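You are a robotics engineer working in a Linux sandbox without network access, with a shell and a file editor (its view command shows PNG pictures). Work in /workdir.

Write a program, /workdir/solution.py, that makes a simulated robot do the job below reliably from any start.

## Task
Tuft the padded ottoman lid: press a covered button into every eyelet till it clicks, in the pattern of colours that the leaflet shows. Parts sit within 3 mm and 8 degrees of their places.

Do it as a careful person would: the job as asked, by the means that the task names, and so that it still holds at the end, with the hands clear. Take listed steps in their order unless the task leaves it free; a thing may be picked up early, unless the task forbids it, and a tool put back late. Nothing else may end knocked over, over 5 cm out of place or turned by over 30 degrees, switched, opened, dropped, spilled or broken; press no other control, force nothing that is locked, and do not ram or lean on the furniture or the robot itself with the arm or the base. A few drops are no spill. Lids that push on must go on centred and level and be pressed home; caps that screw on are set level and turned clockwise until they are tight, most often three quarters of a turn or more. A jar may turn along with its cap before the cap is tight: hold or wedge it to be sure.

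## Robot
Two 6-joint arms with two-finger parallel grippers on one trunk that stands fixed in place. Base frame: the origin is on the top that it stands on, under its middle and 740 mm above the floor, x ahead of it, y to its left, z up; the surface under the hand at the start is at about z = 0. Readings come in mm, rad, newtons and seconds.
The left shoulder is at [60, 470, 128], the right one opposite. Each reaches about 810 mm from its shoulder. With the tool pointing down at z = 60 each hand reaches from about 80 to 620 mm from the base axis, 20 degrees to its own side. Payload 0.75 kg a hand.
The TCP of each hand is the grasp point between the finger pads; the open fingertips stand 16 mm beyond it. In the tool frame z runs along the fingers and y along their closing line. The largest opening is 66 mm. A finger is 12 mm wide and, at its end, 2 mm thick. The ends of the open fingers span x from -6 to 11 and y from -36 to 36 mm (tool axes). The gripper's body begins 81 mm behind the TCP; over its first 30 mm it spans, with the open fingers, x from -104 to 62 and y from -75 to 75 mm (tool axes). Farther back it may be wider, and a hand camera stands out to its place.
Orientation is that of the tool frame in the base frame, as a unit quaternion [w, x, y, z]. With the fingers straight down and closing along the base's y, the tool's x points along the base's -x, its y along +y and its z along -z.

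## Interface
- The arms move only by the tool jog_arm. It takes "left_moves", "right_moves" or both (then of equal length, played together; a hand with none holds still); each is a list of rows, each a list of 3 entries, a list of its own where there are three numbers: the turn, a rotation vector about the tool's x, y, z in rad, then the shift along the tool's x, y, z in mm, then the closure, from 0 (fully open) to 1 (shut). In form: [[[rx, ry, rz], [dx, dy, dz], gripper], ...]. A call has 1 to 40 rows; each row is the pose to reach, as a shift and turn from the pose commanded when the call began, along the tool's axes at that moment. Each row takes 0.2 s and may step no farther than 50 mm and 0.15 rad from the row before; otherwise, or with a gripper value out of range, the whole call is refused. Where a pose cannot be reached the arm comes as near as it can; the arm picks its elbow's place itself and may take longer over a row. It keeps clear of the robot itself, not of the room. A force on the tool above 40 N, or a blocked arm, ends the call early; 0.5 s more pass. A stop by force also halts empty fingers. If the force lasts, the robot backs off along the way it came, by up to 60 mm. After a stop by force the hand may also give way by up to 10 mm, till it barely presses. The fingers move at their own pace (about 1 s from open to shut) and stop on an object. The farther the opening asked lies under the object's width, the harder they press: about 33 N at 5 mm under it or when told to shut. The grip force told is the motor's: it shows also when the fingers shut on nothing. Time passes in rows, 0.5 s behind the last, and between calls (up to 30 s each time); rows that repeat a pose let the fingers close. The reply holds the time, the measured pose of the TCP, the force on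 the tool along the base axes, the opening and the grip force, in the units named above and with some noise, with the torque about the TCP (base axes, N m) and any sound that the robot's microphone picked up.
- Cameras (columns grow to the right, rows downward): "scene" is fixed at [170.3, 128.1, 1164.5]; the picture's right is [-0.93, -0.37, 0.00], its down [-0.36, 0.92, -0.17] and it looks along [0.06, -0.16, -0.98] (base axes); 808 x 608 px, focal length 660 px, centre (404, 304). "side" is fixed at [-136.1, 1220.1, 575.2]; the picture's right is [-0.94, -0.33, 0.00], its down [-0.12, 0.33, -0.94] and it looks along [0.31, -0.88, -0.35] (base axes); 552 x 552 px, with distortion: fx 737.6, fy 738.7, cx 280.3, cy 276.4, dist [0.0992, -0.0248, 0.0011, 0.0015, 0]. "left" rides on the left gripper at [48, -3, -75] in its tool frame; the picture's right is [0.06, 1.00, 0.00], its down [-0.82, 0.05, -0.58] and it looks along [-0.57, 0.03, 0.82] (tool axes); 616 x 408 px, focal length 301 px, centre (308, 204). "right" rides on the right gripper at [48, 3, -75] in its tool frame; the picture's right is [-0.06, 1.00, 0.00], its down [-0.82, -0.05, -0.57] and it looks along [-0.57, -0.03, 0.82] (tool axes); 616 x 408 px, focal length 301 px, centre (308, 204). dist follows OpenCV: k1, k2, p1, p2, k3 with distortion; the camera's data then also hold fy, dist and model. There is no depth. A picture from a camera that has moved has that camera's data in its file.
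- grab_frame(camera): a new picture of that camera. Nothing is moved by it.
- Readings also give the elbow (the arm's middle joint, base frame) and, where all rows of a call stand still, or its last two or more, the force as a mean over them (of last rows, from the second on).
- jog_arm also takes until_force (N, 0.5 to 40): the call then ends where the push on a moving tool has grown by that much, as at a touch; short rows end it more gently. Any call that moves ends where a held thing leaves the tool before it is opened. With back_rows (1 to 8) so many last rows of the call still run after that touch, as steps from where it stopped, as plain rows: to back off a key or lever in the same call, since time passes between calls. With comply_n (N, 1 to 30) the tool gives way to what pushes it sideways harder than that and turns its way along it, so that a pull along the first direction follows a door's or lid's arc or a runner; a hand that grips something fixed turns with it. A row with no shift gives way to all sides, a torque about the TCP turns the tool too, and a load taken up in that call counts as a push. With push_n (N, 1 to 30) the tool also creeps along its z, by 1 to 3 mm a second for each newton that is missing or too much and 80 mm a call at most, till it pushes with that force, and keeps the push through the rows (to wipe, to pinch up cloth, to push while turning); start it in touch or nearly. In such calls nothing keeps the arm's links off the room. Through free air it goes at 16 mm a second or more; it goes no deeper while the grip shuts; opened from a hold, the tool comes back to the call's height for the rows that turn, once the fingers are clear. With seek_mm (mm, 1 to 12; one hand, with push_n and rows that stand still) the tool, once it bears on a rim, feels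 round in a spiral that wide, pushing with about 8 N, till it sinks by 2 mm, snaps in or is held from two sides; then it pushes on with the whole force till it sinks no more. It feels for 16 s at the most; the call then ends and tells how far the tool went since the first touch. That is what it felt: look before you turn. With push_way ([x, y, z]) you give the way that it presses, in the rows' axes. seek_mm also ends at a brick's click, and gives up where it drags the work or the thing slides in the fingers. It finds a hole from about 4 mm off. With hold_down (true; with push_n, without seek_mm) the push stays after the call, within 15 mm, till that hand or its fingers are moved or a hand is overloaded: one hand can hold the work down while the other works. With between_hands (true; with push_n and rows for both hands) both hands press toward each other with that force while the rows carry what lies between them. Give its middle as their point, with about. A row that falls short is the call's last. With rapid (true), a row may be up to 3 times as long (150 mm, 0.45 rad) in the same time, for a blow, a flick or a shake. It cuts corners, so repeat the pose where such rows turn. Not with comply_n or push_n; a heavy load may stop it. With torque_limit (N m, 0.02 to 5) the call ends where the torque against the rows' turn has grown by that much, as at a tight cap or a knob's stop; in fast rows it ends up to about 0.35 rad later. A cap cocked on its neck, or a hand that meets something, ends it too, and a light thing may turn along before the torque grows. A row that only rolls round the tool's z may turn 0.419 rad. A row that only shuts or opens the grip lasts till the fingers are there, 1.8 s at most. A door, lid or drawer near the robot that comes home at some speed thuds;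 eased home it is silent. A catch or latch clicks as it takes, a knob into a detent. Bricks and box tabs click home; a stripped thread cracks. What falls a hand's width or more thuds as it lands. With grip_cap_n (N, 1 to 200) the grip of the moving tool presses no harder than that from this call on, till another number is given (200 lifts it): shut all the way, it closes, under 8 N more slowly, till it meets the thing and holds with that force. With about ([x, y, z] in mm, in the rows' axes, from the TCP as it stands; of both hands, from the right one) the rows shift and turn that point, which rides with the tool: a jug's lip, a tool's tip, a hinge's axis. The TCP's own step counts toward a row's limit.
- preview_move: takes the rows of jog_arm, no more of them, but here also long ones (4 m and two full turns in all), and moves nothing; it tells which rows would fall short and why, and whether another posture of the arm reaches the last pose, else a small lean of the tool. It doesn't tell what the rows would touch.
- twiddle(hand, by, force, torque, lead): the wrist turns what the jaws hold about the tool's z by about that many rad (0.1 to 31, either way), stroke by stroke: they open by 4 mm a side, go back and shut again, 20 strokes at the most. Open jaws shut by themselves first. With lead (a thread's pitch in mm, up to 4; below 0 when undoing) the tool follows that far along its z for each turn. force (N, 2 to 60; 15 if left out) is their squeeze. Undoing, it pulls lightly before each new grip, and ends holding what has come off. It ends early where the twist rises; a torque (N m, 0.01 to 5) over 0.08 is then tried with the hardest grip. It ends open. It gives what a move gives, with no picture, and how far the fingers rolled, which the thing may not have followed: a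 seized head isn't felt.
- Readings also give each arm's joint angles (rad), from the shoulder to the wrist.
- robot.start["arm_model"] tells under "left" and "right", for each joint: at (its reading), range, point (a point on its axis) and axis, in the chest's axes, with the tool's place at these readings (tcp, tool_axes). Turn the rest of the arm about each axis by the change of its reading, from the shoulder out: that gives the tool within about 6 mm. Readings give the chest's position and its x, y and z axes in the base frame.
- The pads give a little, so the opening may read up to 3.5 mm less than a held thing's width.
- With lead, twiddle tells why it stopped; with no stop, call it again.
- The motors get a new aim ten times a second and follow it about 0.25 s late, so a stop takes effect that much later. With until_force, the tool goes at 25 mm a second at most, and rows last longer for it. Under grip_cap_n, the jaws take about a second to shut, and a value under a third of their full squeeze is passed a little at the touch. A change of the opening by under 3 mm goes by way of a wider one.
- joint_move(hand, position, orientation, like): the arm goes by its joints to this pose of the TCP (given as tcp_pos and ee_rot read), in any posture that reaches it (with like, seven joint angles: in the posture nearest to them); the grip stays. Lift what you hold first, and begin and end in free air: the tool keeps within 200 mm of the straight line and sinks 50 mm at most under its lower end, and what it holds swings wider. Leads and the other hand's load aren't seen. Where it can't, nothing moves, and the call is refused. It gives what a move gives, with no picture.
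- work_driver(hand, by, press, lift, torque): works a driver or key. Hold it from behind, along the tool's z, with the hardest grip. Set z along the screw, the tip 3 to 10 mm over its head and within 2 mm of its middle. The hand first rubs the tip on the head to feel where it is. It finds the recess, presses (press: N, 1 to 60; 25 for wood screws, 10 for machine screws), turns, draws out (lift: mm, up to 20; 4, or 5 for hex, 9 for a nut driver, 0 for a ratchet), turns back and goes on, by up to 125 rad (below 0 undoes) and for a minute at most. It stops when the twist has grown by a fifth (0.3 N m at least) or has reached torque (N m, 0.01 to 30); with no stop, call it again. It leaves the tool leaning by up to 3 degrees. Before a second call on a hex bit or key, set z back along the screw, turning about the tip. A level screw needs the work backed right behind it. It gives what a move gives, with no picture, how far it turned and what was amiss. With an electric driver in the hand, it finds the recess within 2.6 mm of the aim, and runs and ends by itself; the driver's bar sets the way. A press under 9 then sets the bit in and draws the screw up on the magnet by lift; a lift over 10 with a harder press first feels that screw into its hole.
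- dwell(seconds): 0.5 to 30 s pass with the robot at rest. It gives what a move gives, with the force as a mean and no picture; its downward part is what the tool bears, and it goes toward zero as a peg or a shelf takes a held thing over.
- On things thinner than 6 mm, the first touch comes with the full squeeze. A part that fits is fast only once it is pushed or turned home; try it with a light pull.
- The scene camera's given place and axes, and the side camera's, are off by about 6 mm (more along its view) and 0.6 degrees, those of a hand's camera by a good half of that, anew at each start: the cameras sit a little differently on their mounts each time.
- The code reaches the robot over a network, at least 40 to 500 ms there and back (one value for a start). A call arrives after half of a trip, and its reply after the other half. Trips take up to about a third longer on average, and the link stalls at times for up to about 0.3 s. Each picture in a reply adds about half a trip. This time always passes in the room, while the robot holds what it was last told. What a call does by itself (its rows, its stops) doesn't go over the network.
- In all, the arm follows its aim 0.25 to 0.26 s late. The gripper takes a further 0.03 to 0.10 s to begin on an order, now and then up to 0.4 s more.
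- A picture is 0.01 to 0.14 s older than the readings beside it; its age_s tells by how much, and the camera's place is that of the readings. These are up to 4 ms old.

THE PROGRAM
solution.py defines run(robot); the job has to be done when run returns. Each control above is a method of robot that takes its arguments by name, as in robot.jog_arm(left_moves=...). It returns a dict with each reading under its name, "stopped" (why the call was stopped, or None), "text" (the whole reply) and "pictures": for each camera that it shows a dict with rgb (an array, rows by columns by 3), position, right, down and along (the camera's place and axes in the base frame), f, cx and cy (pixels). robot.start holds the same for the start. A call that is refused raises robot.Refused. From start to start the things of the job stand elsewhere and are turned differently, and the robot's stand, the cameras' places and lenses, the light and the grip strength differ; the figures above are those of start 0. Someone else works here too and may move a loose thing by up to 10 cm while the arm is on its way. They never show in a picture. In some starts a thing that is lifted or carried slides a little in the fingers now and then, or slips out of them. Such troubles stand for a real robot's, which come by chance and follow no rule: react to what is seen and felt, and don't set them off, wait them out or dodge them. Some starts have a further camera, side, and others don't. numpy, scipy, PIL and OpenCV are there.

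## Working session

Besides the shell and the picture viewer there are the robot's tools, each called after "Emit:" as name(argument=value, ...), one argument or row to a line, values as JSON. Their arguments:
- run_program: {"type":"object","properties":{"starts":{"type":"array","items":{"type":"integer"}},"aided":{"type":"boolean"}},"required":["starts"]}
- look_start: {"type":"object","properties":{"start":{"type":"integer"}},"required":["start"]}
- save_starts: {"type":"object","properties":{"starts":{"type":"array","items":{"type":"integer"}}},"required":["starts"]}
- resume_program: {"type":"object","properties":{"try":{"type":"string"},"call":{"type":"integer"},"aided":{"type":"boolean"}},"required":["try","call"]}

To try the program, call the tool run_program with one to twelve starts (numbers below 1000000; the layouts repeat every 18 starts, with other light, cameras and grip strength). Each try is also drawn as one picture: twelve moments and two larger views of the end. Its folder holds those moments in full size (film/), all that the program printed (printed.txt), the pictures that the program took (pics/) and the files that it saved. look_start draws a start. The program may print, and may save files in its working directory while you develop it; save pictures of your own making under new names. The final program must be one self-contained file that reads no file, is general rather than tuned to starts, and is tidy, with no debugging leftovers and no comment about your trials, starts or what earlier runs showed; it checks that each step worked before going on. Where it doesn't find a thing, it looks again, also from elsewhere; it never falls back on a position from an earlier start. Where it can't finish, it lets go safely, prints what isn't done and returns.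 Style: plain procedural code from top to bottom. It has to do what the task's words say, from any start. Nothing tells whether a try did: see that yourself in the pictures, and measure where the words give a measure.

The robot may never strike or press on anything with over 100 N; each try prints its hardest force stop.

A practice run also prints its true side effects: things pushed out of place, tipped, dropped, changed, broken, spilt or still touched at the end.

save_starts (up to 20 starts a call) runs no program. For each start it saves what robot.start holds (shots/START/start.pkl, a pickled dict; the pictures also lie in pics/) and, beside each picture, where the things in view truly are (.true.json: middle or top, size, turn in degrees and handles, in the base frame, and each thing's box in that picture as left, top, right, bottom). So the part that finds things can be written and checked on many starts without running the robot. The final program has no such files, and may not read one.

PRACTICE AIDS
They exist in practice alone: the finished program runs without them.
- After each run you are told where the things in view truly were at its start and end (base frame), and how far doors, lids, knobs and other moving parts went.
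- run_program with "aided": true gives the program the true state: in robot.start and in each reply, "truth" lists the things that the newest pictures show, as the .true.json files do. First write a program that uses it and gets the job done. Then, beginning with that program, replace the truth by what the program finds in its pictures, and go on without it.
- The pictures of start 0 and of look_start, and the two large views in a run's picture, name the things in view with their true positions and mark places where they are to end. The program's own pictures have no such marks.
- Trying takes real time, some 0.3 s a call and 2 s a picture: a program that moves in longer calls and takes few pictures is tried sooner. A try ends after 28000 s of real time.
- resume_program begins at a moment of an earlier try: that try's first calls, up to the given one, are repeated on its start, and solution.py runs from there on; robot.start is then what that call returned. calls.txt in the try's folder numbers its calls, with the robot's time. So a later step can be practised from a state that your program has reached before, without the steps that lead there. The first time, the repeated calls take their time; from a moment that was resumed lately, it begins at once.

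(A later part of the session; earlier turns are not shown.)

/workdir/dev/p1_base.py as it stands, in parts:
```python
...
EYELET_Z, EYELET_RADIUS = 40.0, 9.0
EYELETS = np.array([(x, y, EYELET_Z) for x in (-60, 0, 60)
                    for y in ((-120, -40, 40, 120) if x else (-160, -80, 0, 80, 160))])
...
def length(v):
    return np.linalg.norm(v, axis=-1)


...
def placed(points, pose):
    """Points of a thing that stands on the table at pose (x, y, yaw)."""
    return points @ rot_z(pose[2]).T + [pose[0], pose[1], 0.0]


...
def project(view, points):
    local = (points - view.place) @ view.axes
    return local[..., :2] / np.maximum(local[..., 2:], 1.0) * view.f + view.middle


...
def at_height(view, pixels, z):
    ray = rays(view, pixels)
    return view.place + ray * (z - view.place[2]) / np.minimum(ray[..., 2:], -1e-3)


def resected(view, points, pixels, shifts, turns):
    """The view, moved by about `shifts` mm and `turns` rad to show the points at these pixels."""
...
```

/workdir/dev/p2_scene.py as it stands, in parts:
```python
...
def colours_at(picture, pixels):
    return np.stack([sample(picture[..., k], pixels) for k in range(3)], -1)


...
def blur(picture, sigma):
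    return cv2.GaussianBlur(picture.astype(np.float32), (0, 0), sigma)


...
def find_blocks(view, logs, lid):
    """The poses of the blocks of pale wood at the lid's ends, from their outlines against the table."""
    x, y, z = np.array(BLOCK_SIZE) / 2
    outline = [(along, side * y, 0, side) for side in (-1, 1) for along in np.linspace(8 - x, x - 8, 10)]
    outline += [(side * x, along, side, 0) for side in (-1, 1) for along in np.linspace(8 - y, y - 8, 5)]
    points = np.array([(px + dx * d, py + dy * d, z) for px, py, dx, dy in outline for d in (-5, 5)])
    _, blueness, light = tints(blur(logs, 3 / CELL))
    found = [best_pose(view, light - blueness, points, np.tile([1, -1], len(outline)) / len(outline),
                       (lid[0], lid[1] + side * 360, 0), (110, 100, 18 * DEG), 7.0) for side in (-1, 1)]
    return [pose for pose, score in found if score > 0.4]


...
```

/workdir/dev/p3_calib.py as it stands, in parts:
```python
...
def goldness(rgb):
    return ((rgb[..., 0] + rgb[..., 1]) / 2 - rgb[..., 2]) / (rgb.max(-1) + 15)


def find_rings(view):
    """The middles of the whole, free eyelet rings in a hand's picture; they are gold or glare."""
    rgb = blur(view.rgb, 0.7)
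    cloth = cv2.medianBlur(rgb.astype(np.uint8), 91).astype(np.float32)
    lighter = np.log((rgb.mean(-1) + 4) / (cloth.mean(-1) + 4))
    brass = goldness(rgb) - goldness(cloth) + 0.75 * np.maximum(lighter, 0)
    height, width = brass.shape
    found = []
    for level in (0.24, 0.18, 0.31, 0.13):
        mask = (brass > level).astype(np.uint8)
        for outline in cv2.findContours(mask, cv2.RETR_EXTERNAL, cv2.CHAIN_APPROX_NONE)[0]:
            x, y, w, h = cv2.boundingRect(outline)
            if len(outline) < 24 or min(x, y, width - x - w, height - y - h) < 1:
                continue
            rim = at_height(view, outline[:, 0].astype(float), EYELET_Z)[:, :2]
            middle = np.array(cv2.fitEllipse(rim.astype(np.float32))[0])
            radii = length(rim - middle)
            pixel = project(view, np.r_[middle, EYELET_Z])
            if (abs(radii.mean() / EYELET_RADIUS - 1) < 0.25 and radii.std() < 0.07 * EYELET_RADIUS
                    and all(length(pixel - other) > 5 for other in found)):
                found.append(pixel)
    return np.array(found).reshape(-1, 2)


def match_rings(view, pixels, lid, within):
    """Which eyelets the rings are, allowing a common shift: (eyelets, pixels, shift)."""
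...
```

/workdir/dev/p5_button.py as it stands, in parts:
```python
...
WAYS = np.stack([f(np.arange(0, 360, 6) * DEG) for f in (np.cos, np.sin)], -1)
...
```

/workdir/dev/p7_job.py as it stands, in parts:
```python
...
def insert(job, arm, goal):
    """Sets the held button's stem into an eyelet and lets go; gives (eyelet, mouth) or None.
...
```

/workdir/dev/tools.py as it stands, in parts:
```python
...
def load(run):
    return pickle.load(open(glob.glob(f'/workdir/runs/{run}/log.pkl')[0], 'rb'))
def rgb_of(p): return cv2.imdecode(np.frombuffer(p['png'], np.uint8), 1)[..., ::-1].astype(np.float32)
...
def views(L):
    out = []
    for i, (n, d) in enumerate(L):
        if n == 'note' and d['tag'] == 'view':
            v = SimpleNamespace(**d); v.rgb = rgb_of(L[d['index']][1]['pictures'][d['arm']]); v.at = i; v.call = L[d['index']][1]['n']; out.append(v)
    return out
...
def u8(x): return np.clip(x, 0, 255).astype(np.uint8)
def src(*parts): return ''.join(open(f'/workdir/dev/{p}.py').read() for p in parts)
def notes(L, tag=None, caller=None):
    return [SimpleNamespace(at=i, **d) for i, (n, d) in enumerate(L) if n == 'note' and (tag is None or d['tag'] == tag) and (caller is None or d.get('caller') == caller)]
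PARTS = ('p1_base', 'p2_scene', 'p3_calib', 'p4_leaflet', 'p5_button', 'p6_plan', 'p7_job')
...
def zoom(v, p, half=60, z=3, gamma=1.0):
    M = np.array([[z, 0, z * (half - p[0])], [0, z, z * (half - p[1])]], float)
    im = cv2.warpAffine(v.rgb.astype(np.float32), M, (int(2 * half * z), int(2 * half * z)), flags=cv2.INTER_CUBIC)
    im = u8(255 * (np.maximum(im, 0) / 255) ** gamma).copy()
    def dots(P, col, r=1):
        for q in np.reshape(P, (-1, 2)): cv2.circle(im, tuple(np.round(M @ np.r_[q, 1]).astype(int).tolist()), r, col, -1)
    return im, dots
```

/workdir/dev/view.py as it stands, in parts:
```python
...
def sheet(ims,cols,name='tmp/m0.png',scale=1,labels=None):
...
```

```bash
cd /workdir && python3 -W ignore - <<'EOF'
import pickle,numpy as np
np.set_printoptions(precision=1,suppress=True,linewidth=170)
R=pickle.load(open(f'tmp/ev3_b.pkl','rb')); E=[]
for r in R:
    for t in r['tb']:
        if not r['blocks']: continue
        b=min(r['blocks'],key=lambda b:np.hypot(*(b[:2]-t['centre'][:2])))
        e=np.r_[b[:2]-t['centre'][:2],(b[2]*57.3-t['yaw']-90+90)%180-90]; E.append(e*[1,np.sign(t['centre'][1]),1])
        if np.abs(e).max()>9: print(r['name'],e,t['centre'],t['yaw'])
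print(len(E),np.median(E,0),np.median(np.abs(E),0))
A=pickle.load(open('tmp/ev3_a.pkl','rb')); B=pickle.load(open('tmp/ev3_b.pkl','rb')); E=[]
for a,b in zip(A,B):
    if a['start']: continue
    for p in b['blocks']:
        q=min(a['blocks'],key=lambda q:np.hypot(*(q-p)[:2])); E.append((p-q)[:2]*[1,np.sign(p[1])])
        if np.hypot(*(q-p)[:2])>7: print(a['name'],p*[1,1,57.3],q*[1,1,57.3])
print(np.median(E,0))
EOF
```

```text
6 [-14.1 604.2   1. ] [345.0, -305.0, 11.0] -90.0
15 [   0.2 -610.9    0. ] [345.0, 305.0, 11.0] -90.0
16 [   5.5 -608.6    1.1] [345.0, 305.0, 11.0] -90.0
203 [ -1.2 -10.8  -1.3] [345.0, -305.0, 11.0] -90.0
3011 [  -1.2 -609.3   -0.2] [345.0, 305.0, 11.0] -90.0
3015 [ 3.9  9.6 -0.7] [345.0, 305.0, 11.0] -90.0
3047 [-0.6 -9.6  0.4] [345.0, -305.0, 11.0] -90.0
3050 [11.4 -6.2  2.4] [345.0, -305.0, 11.0] -90.0
3070 [-4.6  9.3  8.5] [345.0, 305.0, 11.0] -90.0
3078 [  0.4 616.8   1.2] [345.0, -305.0, 11.0] -90.0
188 [0.3 2.2 0. ] [1.5 2.5 0.5]
2022:329 [327.2 303.4   1.8] [ 346.2 -304.6  180. ]
2022:417 [327.2 303.4   1.8] [ 346.2 -304.6  180. ]
[1.  1.2]
```

```bash
cd /workdir && export OMP_NUM_THREADS=1; sed -i 's/(110, 100, 18 \* DEG), 7.0)/(110, 100, 35 * DEG), 7.0)/' dev/p2_scene.py && cat > tmp/s7.py <<'EOF'
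import sys; sys.path.insert(0,'/workdir/dev')
from tools import *
exec(src(*PARTS))
L=load(sys.argv[1]); V=[v for v in views(L) if v.caller in ('hover','view_from')]
ims=[];lab=[]
for c in map(int,sys.argv[2:]):
    v=min(V,key=lambda v:abs(v.call-c)); im=u8(v.rgb).copy()
    for p in find_rings(v): cv2.drawMarker(im,tuple(np.round(p).astype(int).tolist()),(0,255,0),0,6)
    ims.append(im); lab.append(v.call)
sheet(ims,2,labels=lab,scale=1.3)
EOF
python3 tmp/s7.py 021_start2020 66 125 305 340 570 690
```

```text
(no output)
```

View /workdir/tmp/m0.png

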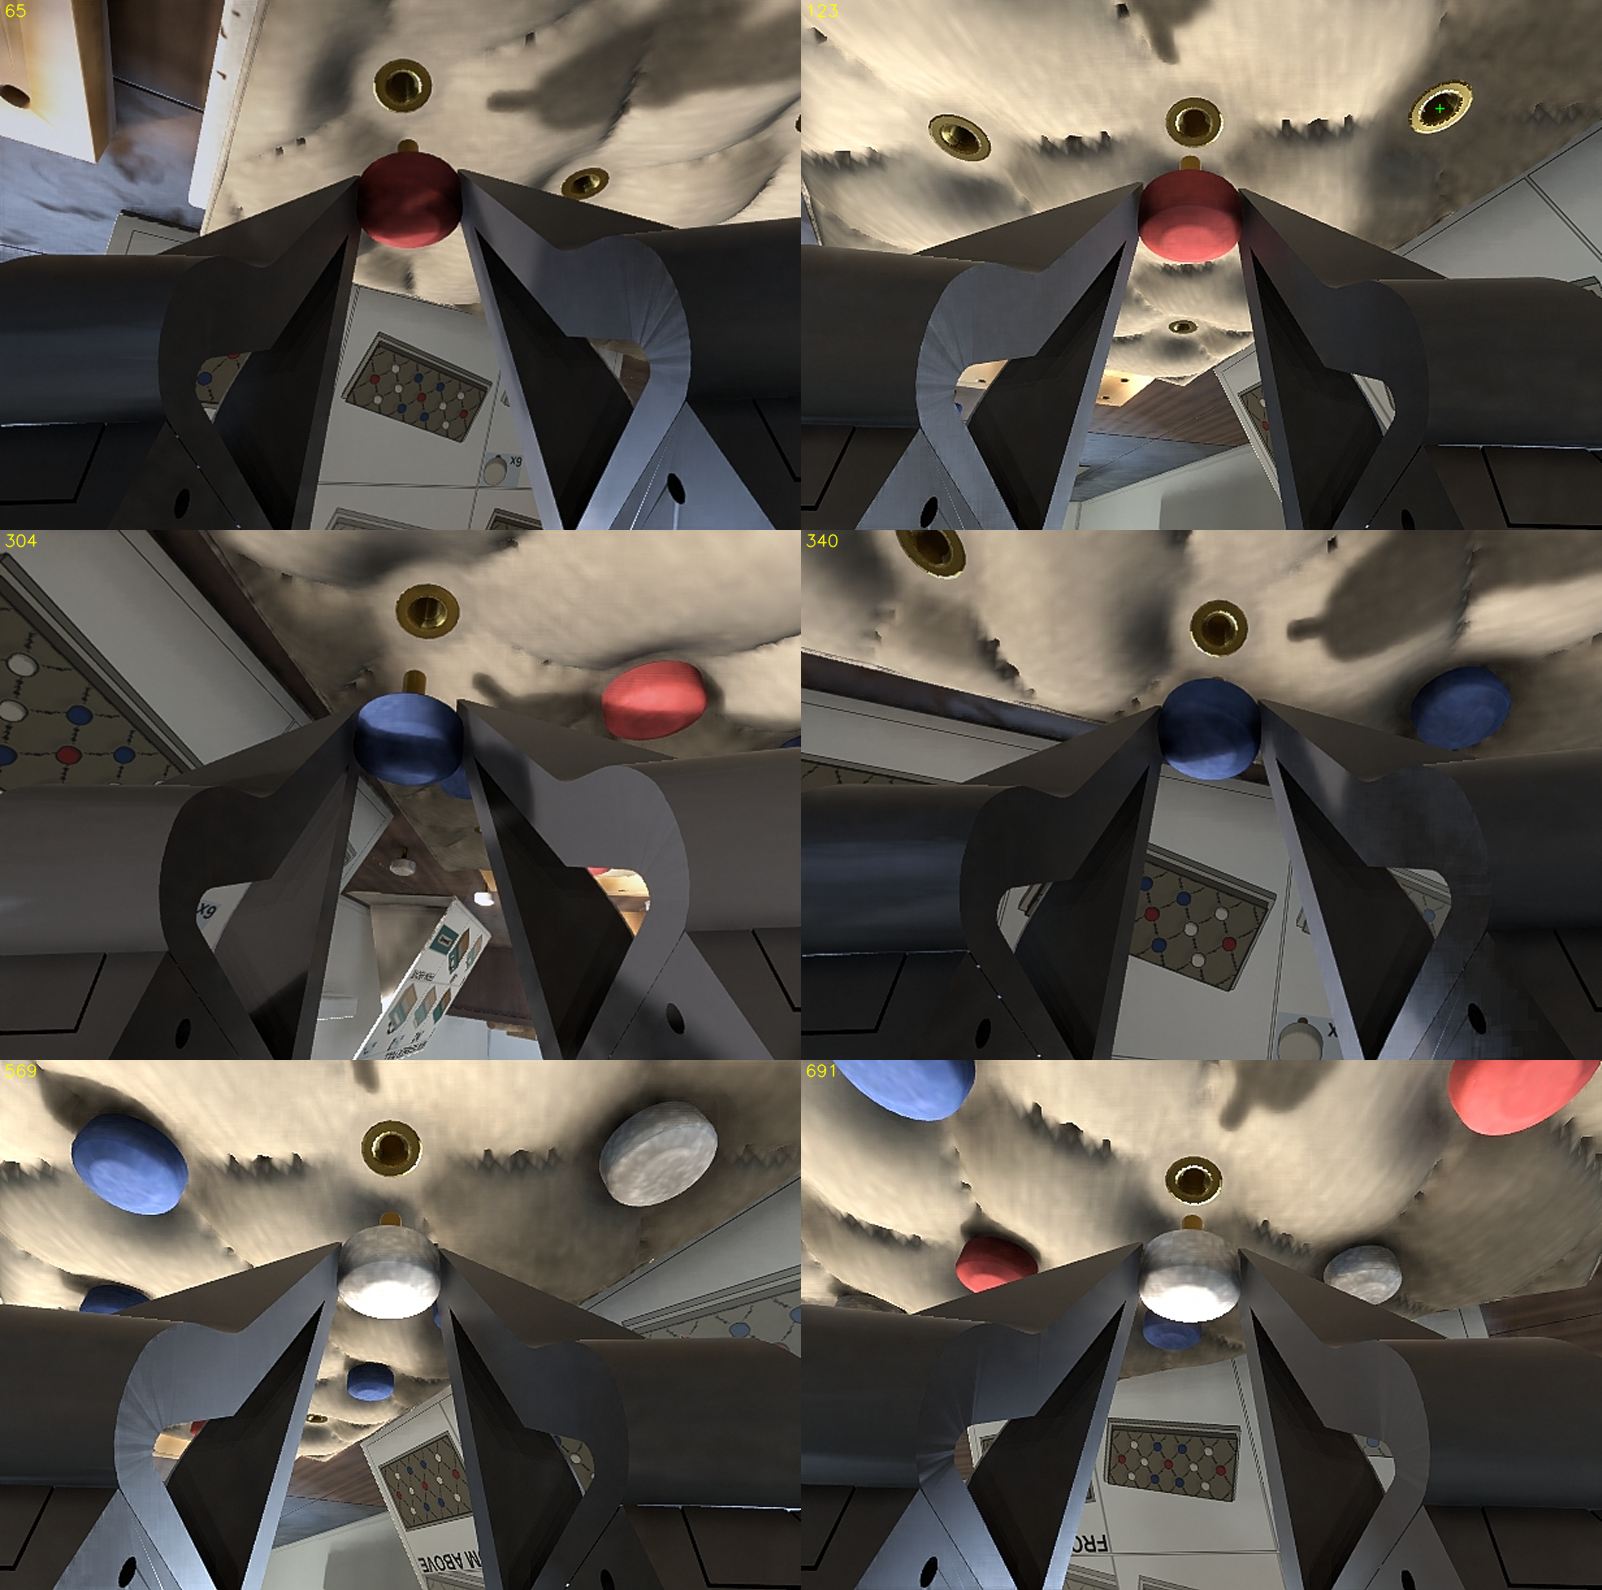

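```bash
cd /workdir && export OMP_NUM_THREADS=1 OPENBLAS_NUM_THREADS=1; cat > tmp/ds4.py <<'EOF'
import sys,os; sys.path.insert(0,'/workdir/dev')
from tools import *
D=[]
for run in sorted(os.listdir('runs')):
    if run[:3] not in ('017','018','019','021'): continue
    L=load(run); V=views(L)
    for m in notes(L,'find_mouth'):
        v=max((v for v in V if v.at<m.at),key=lambda v:v.at)
        w=SimpleNamespace(**vars(v)); w.rgb=pickle.dumps(L[v.index][1]['pictures'][v.arm]); D.append(SimpleNamespace(name=f'{run[9:]}:{v.call}',v=w,eyelet=m.eyelet))
    first=min(m.at for m in notes(L,'do_job'))
    for v in [v for v in V if v.at<first][:14]:
        w=SimpleNamespace(**vars(v)); w.rgb=pickle.dumps(L[v.index][1]['pictures'][v.arm]); D.append(SimpleNamespace(name=f'{run[9:]}:{v.call}',v=w,eyelet=None))
pickle.dump(D,open('tmp/ds4.pkl','wb')); print(len(D))
EOF
python3 tmp/ds4.py; cat > tmp/ev4.py <<'EOF'
import sys,os; sys.path.insert(0,'/workdir/dev')
from tools import *
exec(src(*PARTS))
if len(sys.argv)>2: exec(open(sys.argv[2]).read())
import multiprocessing as mp
D=pickle.load(open('/workdir/tmp/ds4.pkl','rb'))
def one(i):
    d=D[i]; v=SimpleNamespace(**vars(d.v)); v.rgb=rgb_of(pickle.loads(v.rgb))
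    t=time.process_time(); px=find_rings(v); t=time.process_time()-t
    which,pixels,_=match_rings(v,px,v.lid,24 if d.eyelet is not None else 35)
    return dict(name=d.name,eyelet=d.eyelet,which=which,pts=at_height(v,pixels,40.),n=len(px),t=t)
with mp.Pool(2) as p: R=p.map(one,range(len(D)),8)
pickle.dump(R,open(f'/workdir/tmp/ev4_{sys.argv[1]}.pkl','wb'))
H=[r for r in R if r['eyelet'] is not None]; C=[r for r in R if r['eyelet'] is None]
miss=[r['name'] for r in H if r['eyelet'] not in r['which']]
print('hover',len(H),'missed',len(miss),'of 2020:',sum(m.startswith('2020') for m in miss),[m for m in miss if not m.startswith('2020')][:30],[m for m in miss if m.startswith('2020')][:12])
print('calib rings',sum(len(r['which']) for r in C),'2020:',[len(r['which']) for r in C if r['name'].startswith('2020')],'unmatched',sum(r['n']-len(r['which']) for r in R),'t %.2f'%np.mean([r['t'] for r in R]))
if os.path.exists('/workdir/tmp/ev4_base.pkl'):
    B=pickle.load(open('/workdir/tmp/ev4_base.pkl','rb'))
    e=np.array([length(r['pts'][r['which']==r['eyelet']][0]-b['pts'][b['which']==r['eyelet']][0]) for r,b in zip(R,B) if r['eyelet'] is not None and r['eyelet'] in r['which'] and r['eyelet'] in b['which']])
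    print('vs base mm',np.percentile(e,(50,90,99,100)))
EOF
python3 tmp/ev4.py base
cat > tmp/var4a.py <<'EOF'
import inspect as _i
s=open('/workdir/dev/p3_calib.py').read()
s=s.replace("brass = goldness(rgb) - goldness(cloth) + 0.75 * np.maximum(lighter, 0)","brass = goldness(rgb) - goldness(cloth)")
exec(s)
EOF
python3 tmp/ev4.py gold tmp/var4a.py
```

```text
964
hover 502 missed 64 of 2020: 57 ['5:98', '5:302', '1008:451', '1009:355', '1050:588', '2016:347', '2022:395'] ['2020:61', '2020:63', '2020:65', '2020:71', '2020:73', '2020:94', '2020:119', '2020:121', '2020:123', '2020:129', '2020:131', '2020:152']
calib rings 3535 2020: [5, 7, 5, 8, 5, 6, 3, 6, 7, 6, 9, 7, 6, 5] unmatched 58 t 0.11
vs base mm [0. 0. 0. 0.]
hover 502 missed 11 of 2020: 1 ['14:151', '3:310', '4:373', '5:98', '5:302', '1008:451', '1009:355', '1050:588', '2016:347', '2022:395'] ['2020:631']
calib rings 3488 2020: [7, 9, 4, 10, 6, 8, 5, 7, 7, 6, 11, 7, 8, 5] unmatched 43 t 0.09
vs base mm [0.47 0.91 1.61 2.62]
```

```bash
cd /workdir && export OMP_NUM_THREADS=1 OPENBLAS_NUM_THREADS=1; cat > tmp/s8.py <<'EOF'
import sys,os; sys.path.insert(0,'/workdir/dev')
from tools import *
exec(src(*PARTS))
D=pickle.load(open('/workdir/tmp/ds4.pkl','rb'))
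tags=sys.argv[1].split(','); RS=[pickle.load(open(f'/workdir/tmp/ev4_{t}.pkl','rb')) for t in tags]
def pt(r): return r['pts'][r['which']==r['eyelet']][0] if r['eyelet'] is not None and r['eyelet'] in r['which'] else None
e=np.array([length(pt(a)-pt(b)) if pt(a) is not None and pt(b) is not None else -1 for a,b in zip(*RS[:2])])
o=np.argsort(-e); n=(e>=0).sum()
pick_=list(o[:10])+list(o[10:n:max(1,n//10)][:10]) if len(sys.argv)<3 else [i for i,d in enumerate(D) if d.name in sys.argv[2:]]
ims=[];lab=[]
for i in pick_:
    v=SimpleNamespace(**vars(D[i].v)); v.rgb=rgb_of(pickle.loads(v.rgb))
    c=next((pt(R[i]) for R in RS if pt(R[i]) is not None),placed(EYELETS[D[i].eyelet],v.lid))
    im,dots=zoom(v,project(v,c),36,4,0.8)
    for R,col in zip(RS,((0,255,0),(255,0,255),(0,255,255))):
        if pt(R[i]) is not None: dots(project(v,pt(R[i])+9*np.c_[WAYS[::2],np.zeros(30)]),col); dots(project(v,pt(R[i])),col,2)
    ims.append(im); lab.append('%s %.1f'%(D[i].name,e[i]))
sheet(ims,5,labels=lab)
EOF
python3 tmp/s8.py base,gold
```

```text
(no output)
```

View /workdir/tmp/m0.png

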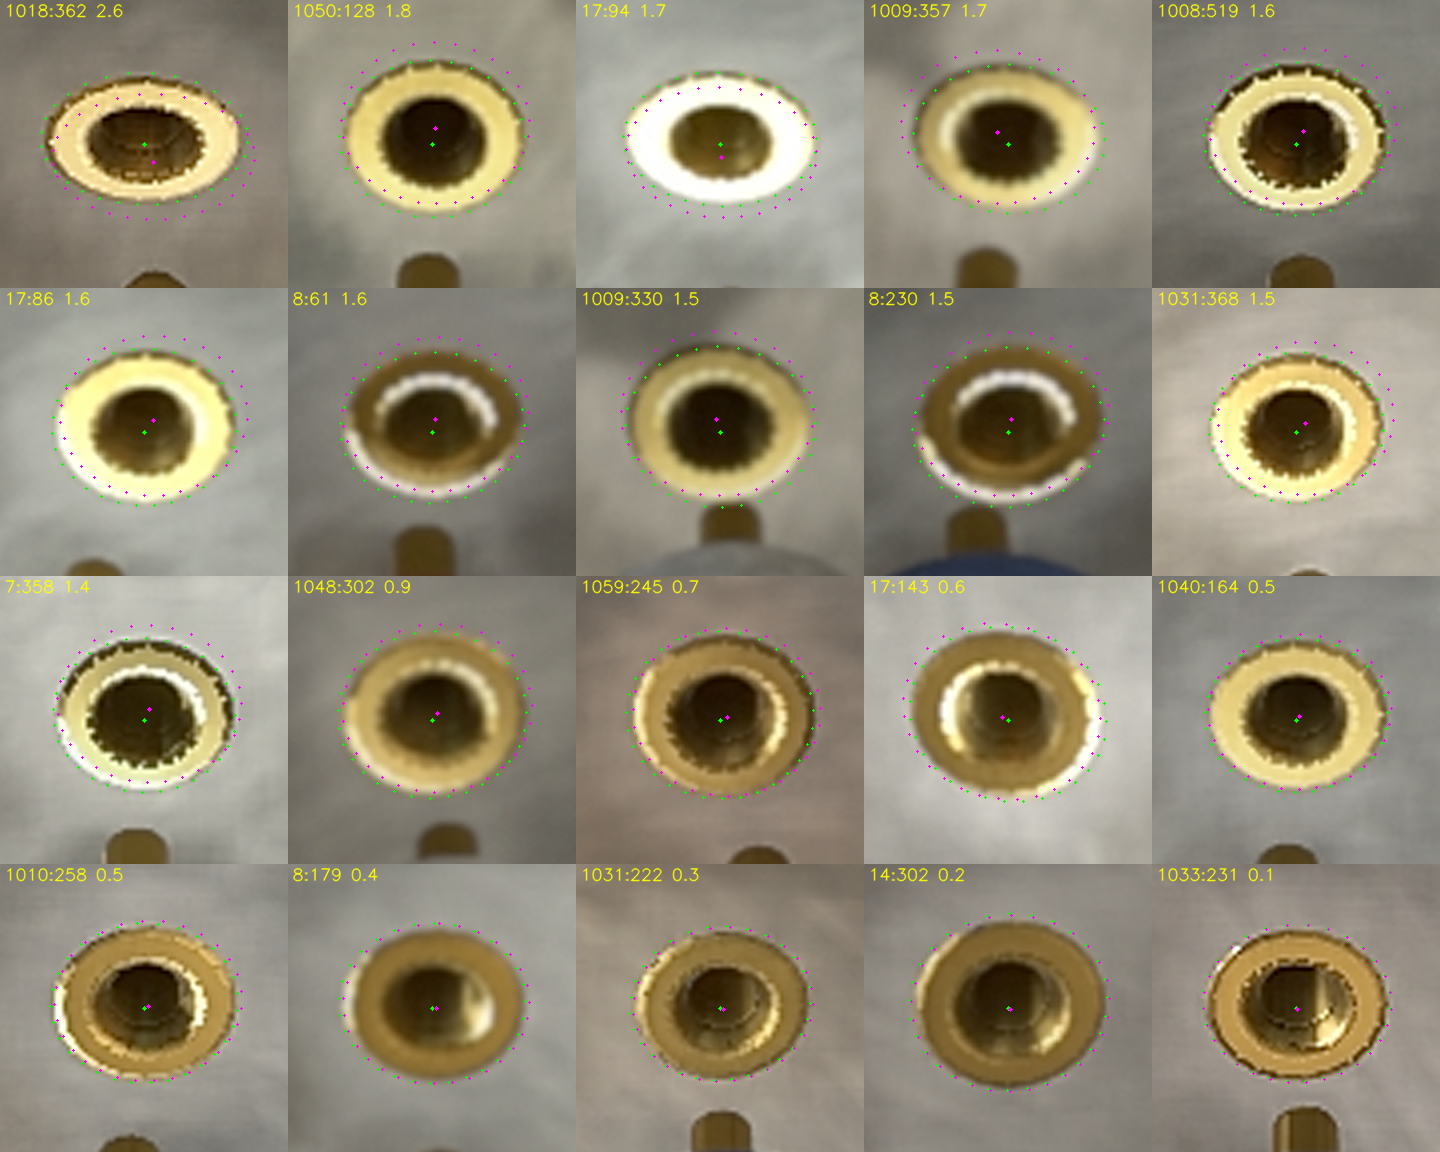

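```bash
cd /workdir && export OMP_NUM_THREADS=1 OPENBLAS_NUM_THREADS=1; for n in 17 25; do cat > tmp/var4b.py <<EOF
s=open('/workdir/dev/p3_calib.py').read()
s=s.replace("lighter = np.log((rgb.mean(-1) + 4) / (cloth.mean(-1) + 4))","lighter = cv2.morphologyEx(np.log(rgb.mean(-1) + 4), cv2.MORPH_TOPHAT, cv2.getStructuringElement(cv2.MORPH_ELLIPSE, ($n, $n)))")
exec(s)
EOF
python3 tmp/ev4.py th$n tmp/var4b.py; done; python3 tmp/s8.py base,th17
```

```text
hover 502 missed 148 of 2020: 33 ['11:62', '11:135', '11:282', '14:227', '14:277', '14:328', '14:402', '15:62', '15:112', '15:160', '15:185', '15:211', '15:331', '16:111', '16:162', '16:311', '16:364', '16:457', '17:217', '17:243', '3:208', '3:233', '4:61', '4:111', '4:188', '4:292', '4:346', '5:98', '5:176', '5:302'] ['2020:61', '2020:94', '2020:121', '2020:123', '2020:131', '2020:152', '2020:156', '2020:162', '2020:164', '2020:236', '2020:302', '2020:306']
calib rings 2298 2020: [2, 1, 2, 2, 1, 2, 1, 0, 0, 0, 2, 1, 3, 0] unmatched 21 t 0.11
vs base mm [0.1  0.26 0.46 2.3 ]
hover 502 missed 307 of 2020: 68 ['11:62', '11:88', '11:135', '11:161', '11:282', '11:358', '14:59', '14:151', '14:201', '14:227', '14:253', '14:277', '14:328', '14:377', '14:402', '15:62', '15:87', '15:112', '15:160', '15:185', '15:211', '15:259', '15:283', '15:306', '15:331', '15:356', '16:111', '16:162', '16:285', '16:311'] ['2020:61', '2020:63', '2020:65', '2020:71', '2020:73', '2020:94', '2020:96', '2020:119', '2020:121', '2020:123', '2020:129', '2020:131']
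calib rings 1966 2020: [1, 1, 2, 1, 1, 2, 0, 0, 0, 0, 1, 1, 1, 0] unmatched 33 t 0.11
vs base mm [0.1  0.3  0.56 0.76]
```

View /workdir/tmp/m0.png

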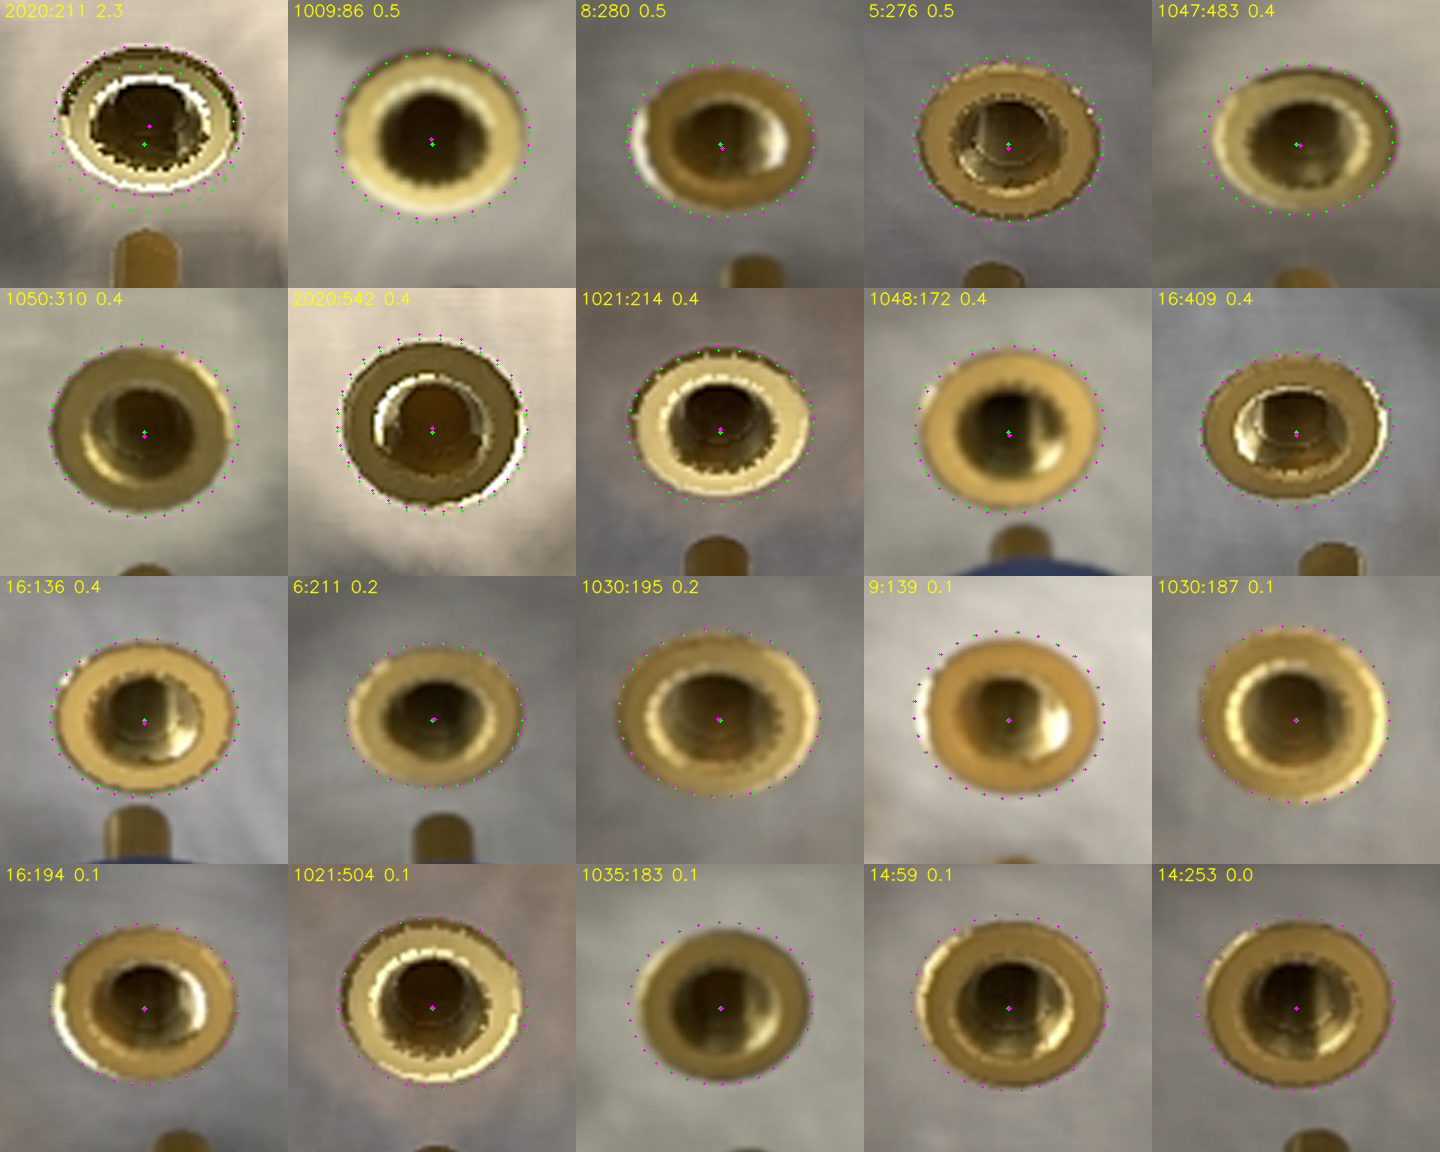

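```bash
cd /workdir && export OMP_NUM_THREADS=1 OPENBLAS_NUM_THREADS=1; cat > tmp/var4c.py <<'EOF'
TH=float(os.environ.get('TH',0.15))
def ring_middle(view, logs, middle):
    """The middle of the ring that lies about there, fitted to its outermost edge; or None."""
    span = 2.0 * length(middle - view.place) / view.f
    for reach in (3.0, 2.0):
        radii = EYELET_RADIUS + np.arange(reach + span, -reach - span, -span / 8)
        points = middle + radii[:, None] * np.c_[WAYS, np.zeros(len(WAYS))][:, None]
        colours = colours_at(logs, project(view, points))
        change = length(colours[:, 8:] - colours[:, :-8])
        edge = (change[:, 1:-1] > TH) & (change[:, 1:-1] > change[:, :-2]) & (change[:, 1:-1] >= change[:, 2:])
        rim = points[np.arange(len(WAYS)), edge.argmax(1) + 5, :2][edge.any(1)]
        fit = least_squares(lambda x: length(rim - x[:2]) - x[2], np.r_[middle[:2], EYELET_RADIUS],
                            loss="cauchy", f_scale=0.25 * span + 0.1)
        middle = np.r_[fit.x[:2], EYELET_Z]
    DBG['share']=np.sum(np.abs(fit.fun) < 0.5 * span + 0.2) / len(WAYS)
    return middle if DBG['share'] > 0.6 else None

def find_rings(view):
    """The middles of the whole, free eyelet rings in a hand's picture; they are gold or glare."""
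    rgb = blur(view.rgb, 0.7)
    cloth = cv2.medianBlur(rgb.astype(np.uint8), 91).astype(np.float32)
    glare = np.maximum(np.log((rgb.mean(-1) + 4) / (cloth.mean(-1) + 4)), 0)
    gold, logs = goldness(rgb) - goldness(cloth), np.log(rgb + 4)
    height, width = gold.shape
    found = []
    for brass, level in itertools.product((gold + 0.75 * glare, gold), (0.24, 0.18, 0.31, 0.13)):
        mask = (brass > level).astype(np.uint8)
        for outline in cv2.findContours(mask, cv2.RETR_EXTERNAL, cv2.CHAIN_APPROX_NONE)[0]:
            x, y, w, h = cv2.boundingRect(outline)
            if len(outline) < 24 or min(x, y, width - x - w, height - y - h) < 1:
                continue
            rim = at_height(view, outline[:, 0].astype(float), EYELET_Z)
            middle = np.r_[cv2.fitEllipse(rim[:, :2].astype(np.float32))[0], EYELET_Z]
            radii = length(rim - middle)
            if (abs(radii.mean() / EYELET_RADIUS - 1) < 0.25 and radii.std() < 0.1 * EYELET_RADIUS
                    and all(length(middle - other) > 10 for other in found)):
                middle = ring_middle(view, logs, middle)
                found += [] if middle is None else [middle]
    return project(view, np.reshape(found, (-1, 3)))
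EOF
python3 tmp/ev4.py c tmp/var4c.py;  TH=0.22 python3 tmp/ev4.py c2 tmp/var4c.py; python3 tmp/s8.py base,c
```

```text
hover 502 missed 7 of 2020: 0 ['5:98', '5:302', '1008:451', '1009:355', '1050:588', '2016:347', '2022:395'] []
calib rings 3748 2020: [7, 9, 6, 11, 6, 8, 5, 7, 7, 9, 11, 7, 8, 5] unmatched 92 t 0.16
vs base mm [0.29 0.5  0.79 2.39]
hover 502 missed 7 of 2020: 0 ['5:98', '5:302', '1008:451', '1009:355', '1050:588', '2016:347', '2022:395'] []
calib rings 3703 2020: [7, 9, 6, 11, 6, 8, 5, 7, 7, 9, 11, 7, 8, 5] unmatched 84 t 0.16
vs base mm [0.3  0.53 0.8  2.4 ]
```

View /workdir/tmp/m0.png

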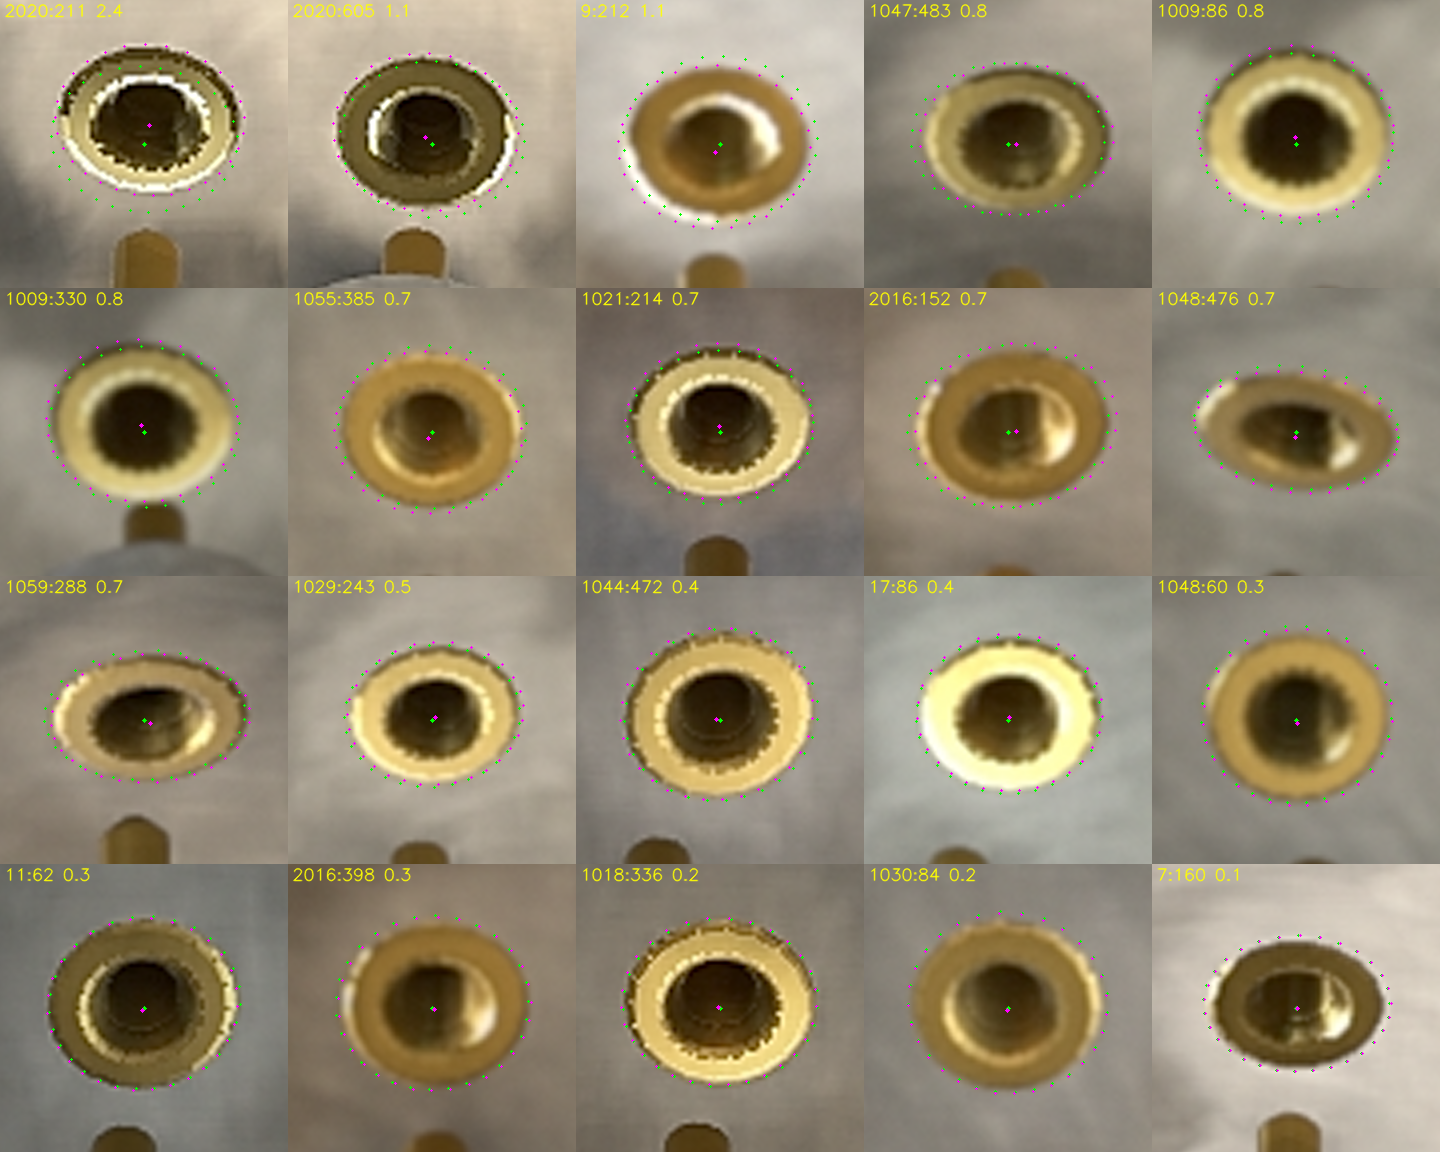

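```bash
cd /workdir && export OMP_NUM_THREADS=1 OPENBLAS_NUM_THREADS=1; cat > tmp/s9.py <<'EOF'
import sys,os; sys.path.insert(0,'/workdir/dev')
from tools import *
exec(src(*PARTS))
D=pickle.load(open('/workdir/tmp/ds4.pkl','rb'))
for t in sys.argv[1:]:
    R=pickle.load(open(f'/workdir/tmp/ev4_{t}.pkl','rb')); E=[]
    for d,r in zip(D,R):
        if d.eyelet is None and len(r['which'])>=6:
            P=placed(EYELETS,d.v.lid)[r['which']]; px=project(d.v,r['pts'])
            w=resected(d.v,P,px,(30,30,30),0.1); E+=list(length(project(w,P)-px))
    print(t,len(E),np.percentile(E,(50,75,90,99,100)))
EOF
python3 tmp/s9.py base gold c c2; python3 tmp/s8.py base,c 5:98 5:302 1008:451 1009:355 1050:588 2016:347 2022:395
```

```text
base 3205 [0.16 0.27 0.43 0.91 1.84]
gold 3148 [0.1  0.15 0.22 0.59 5.37]
c 3539 [0.17 0.31 0.5  1.   1.94]
c2 3469 [0.17 0.31 0.51 0.98 1.96]
```

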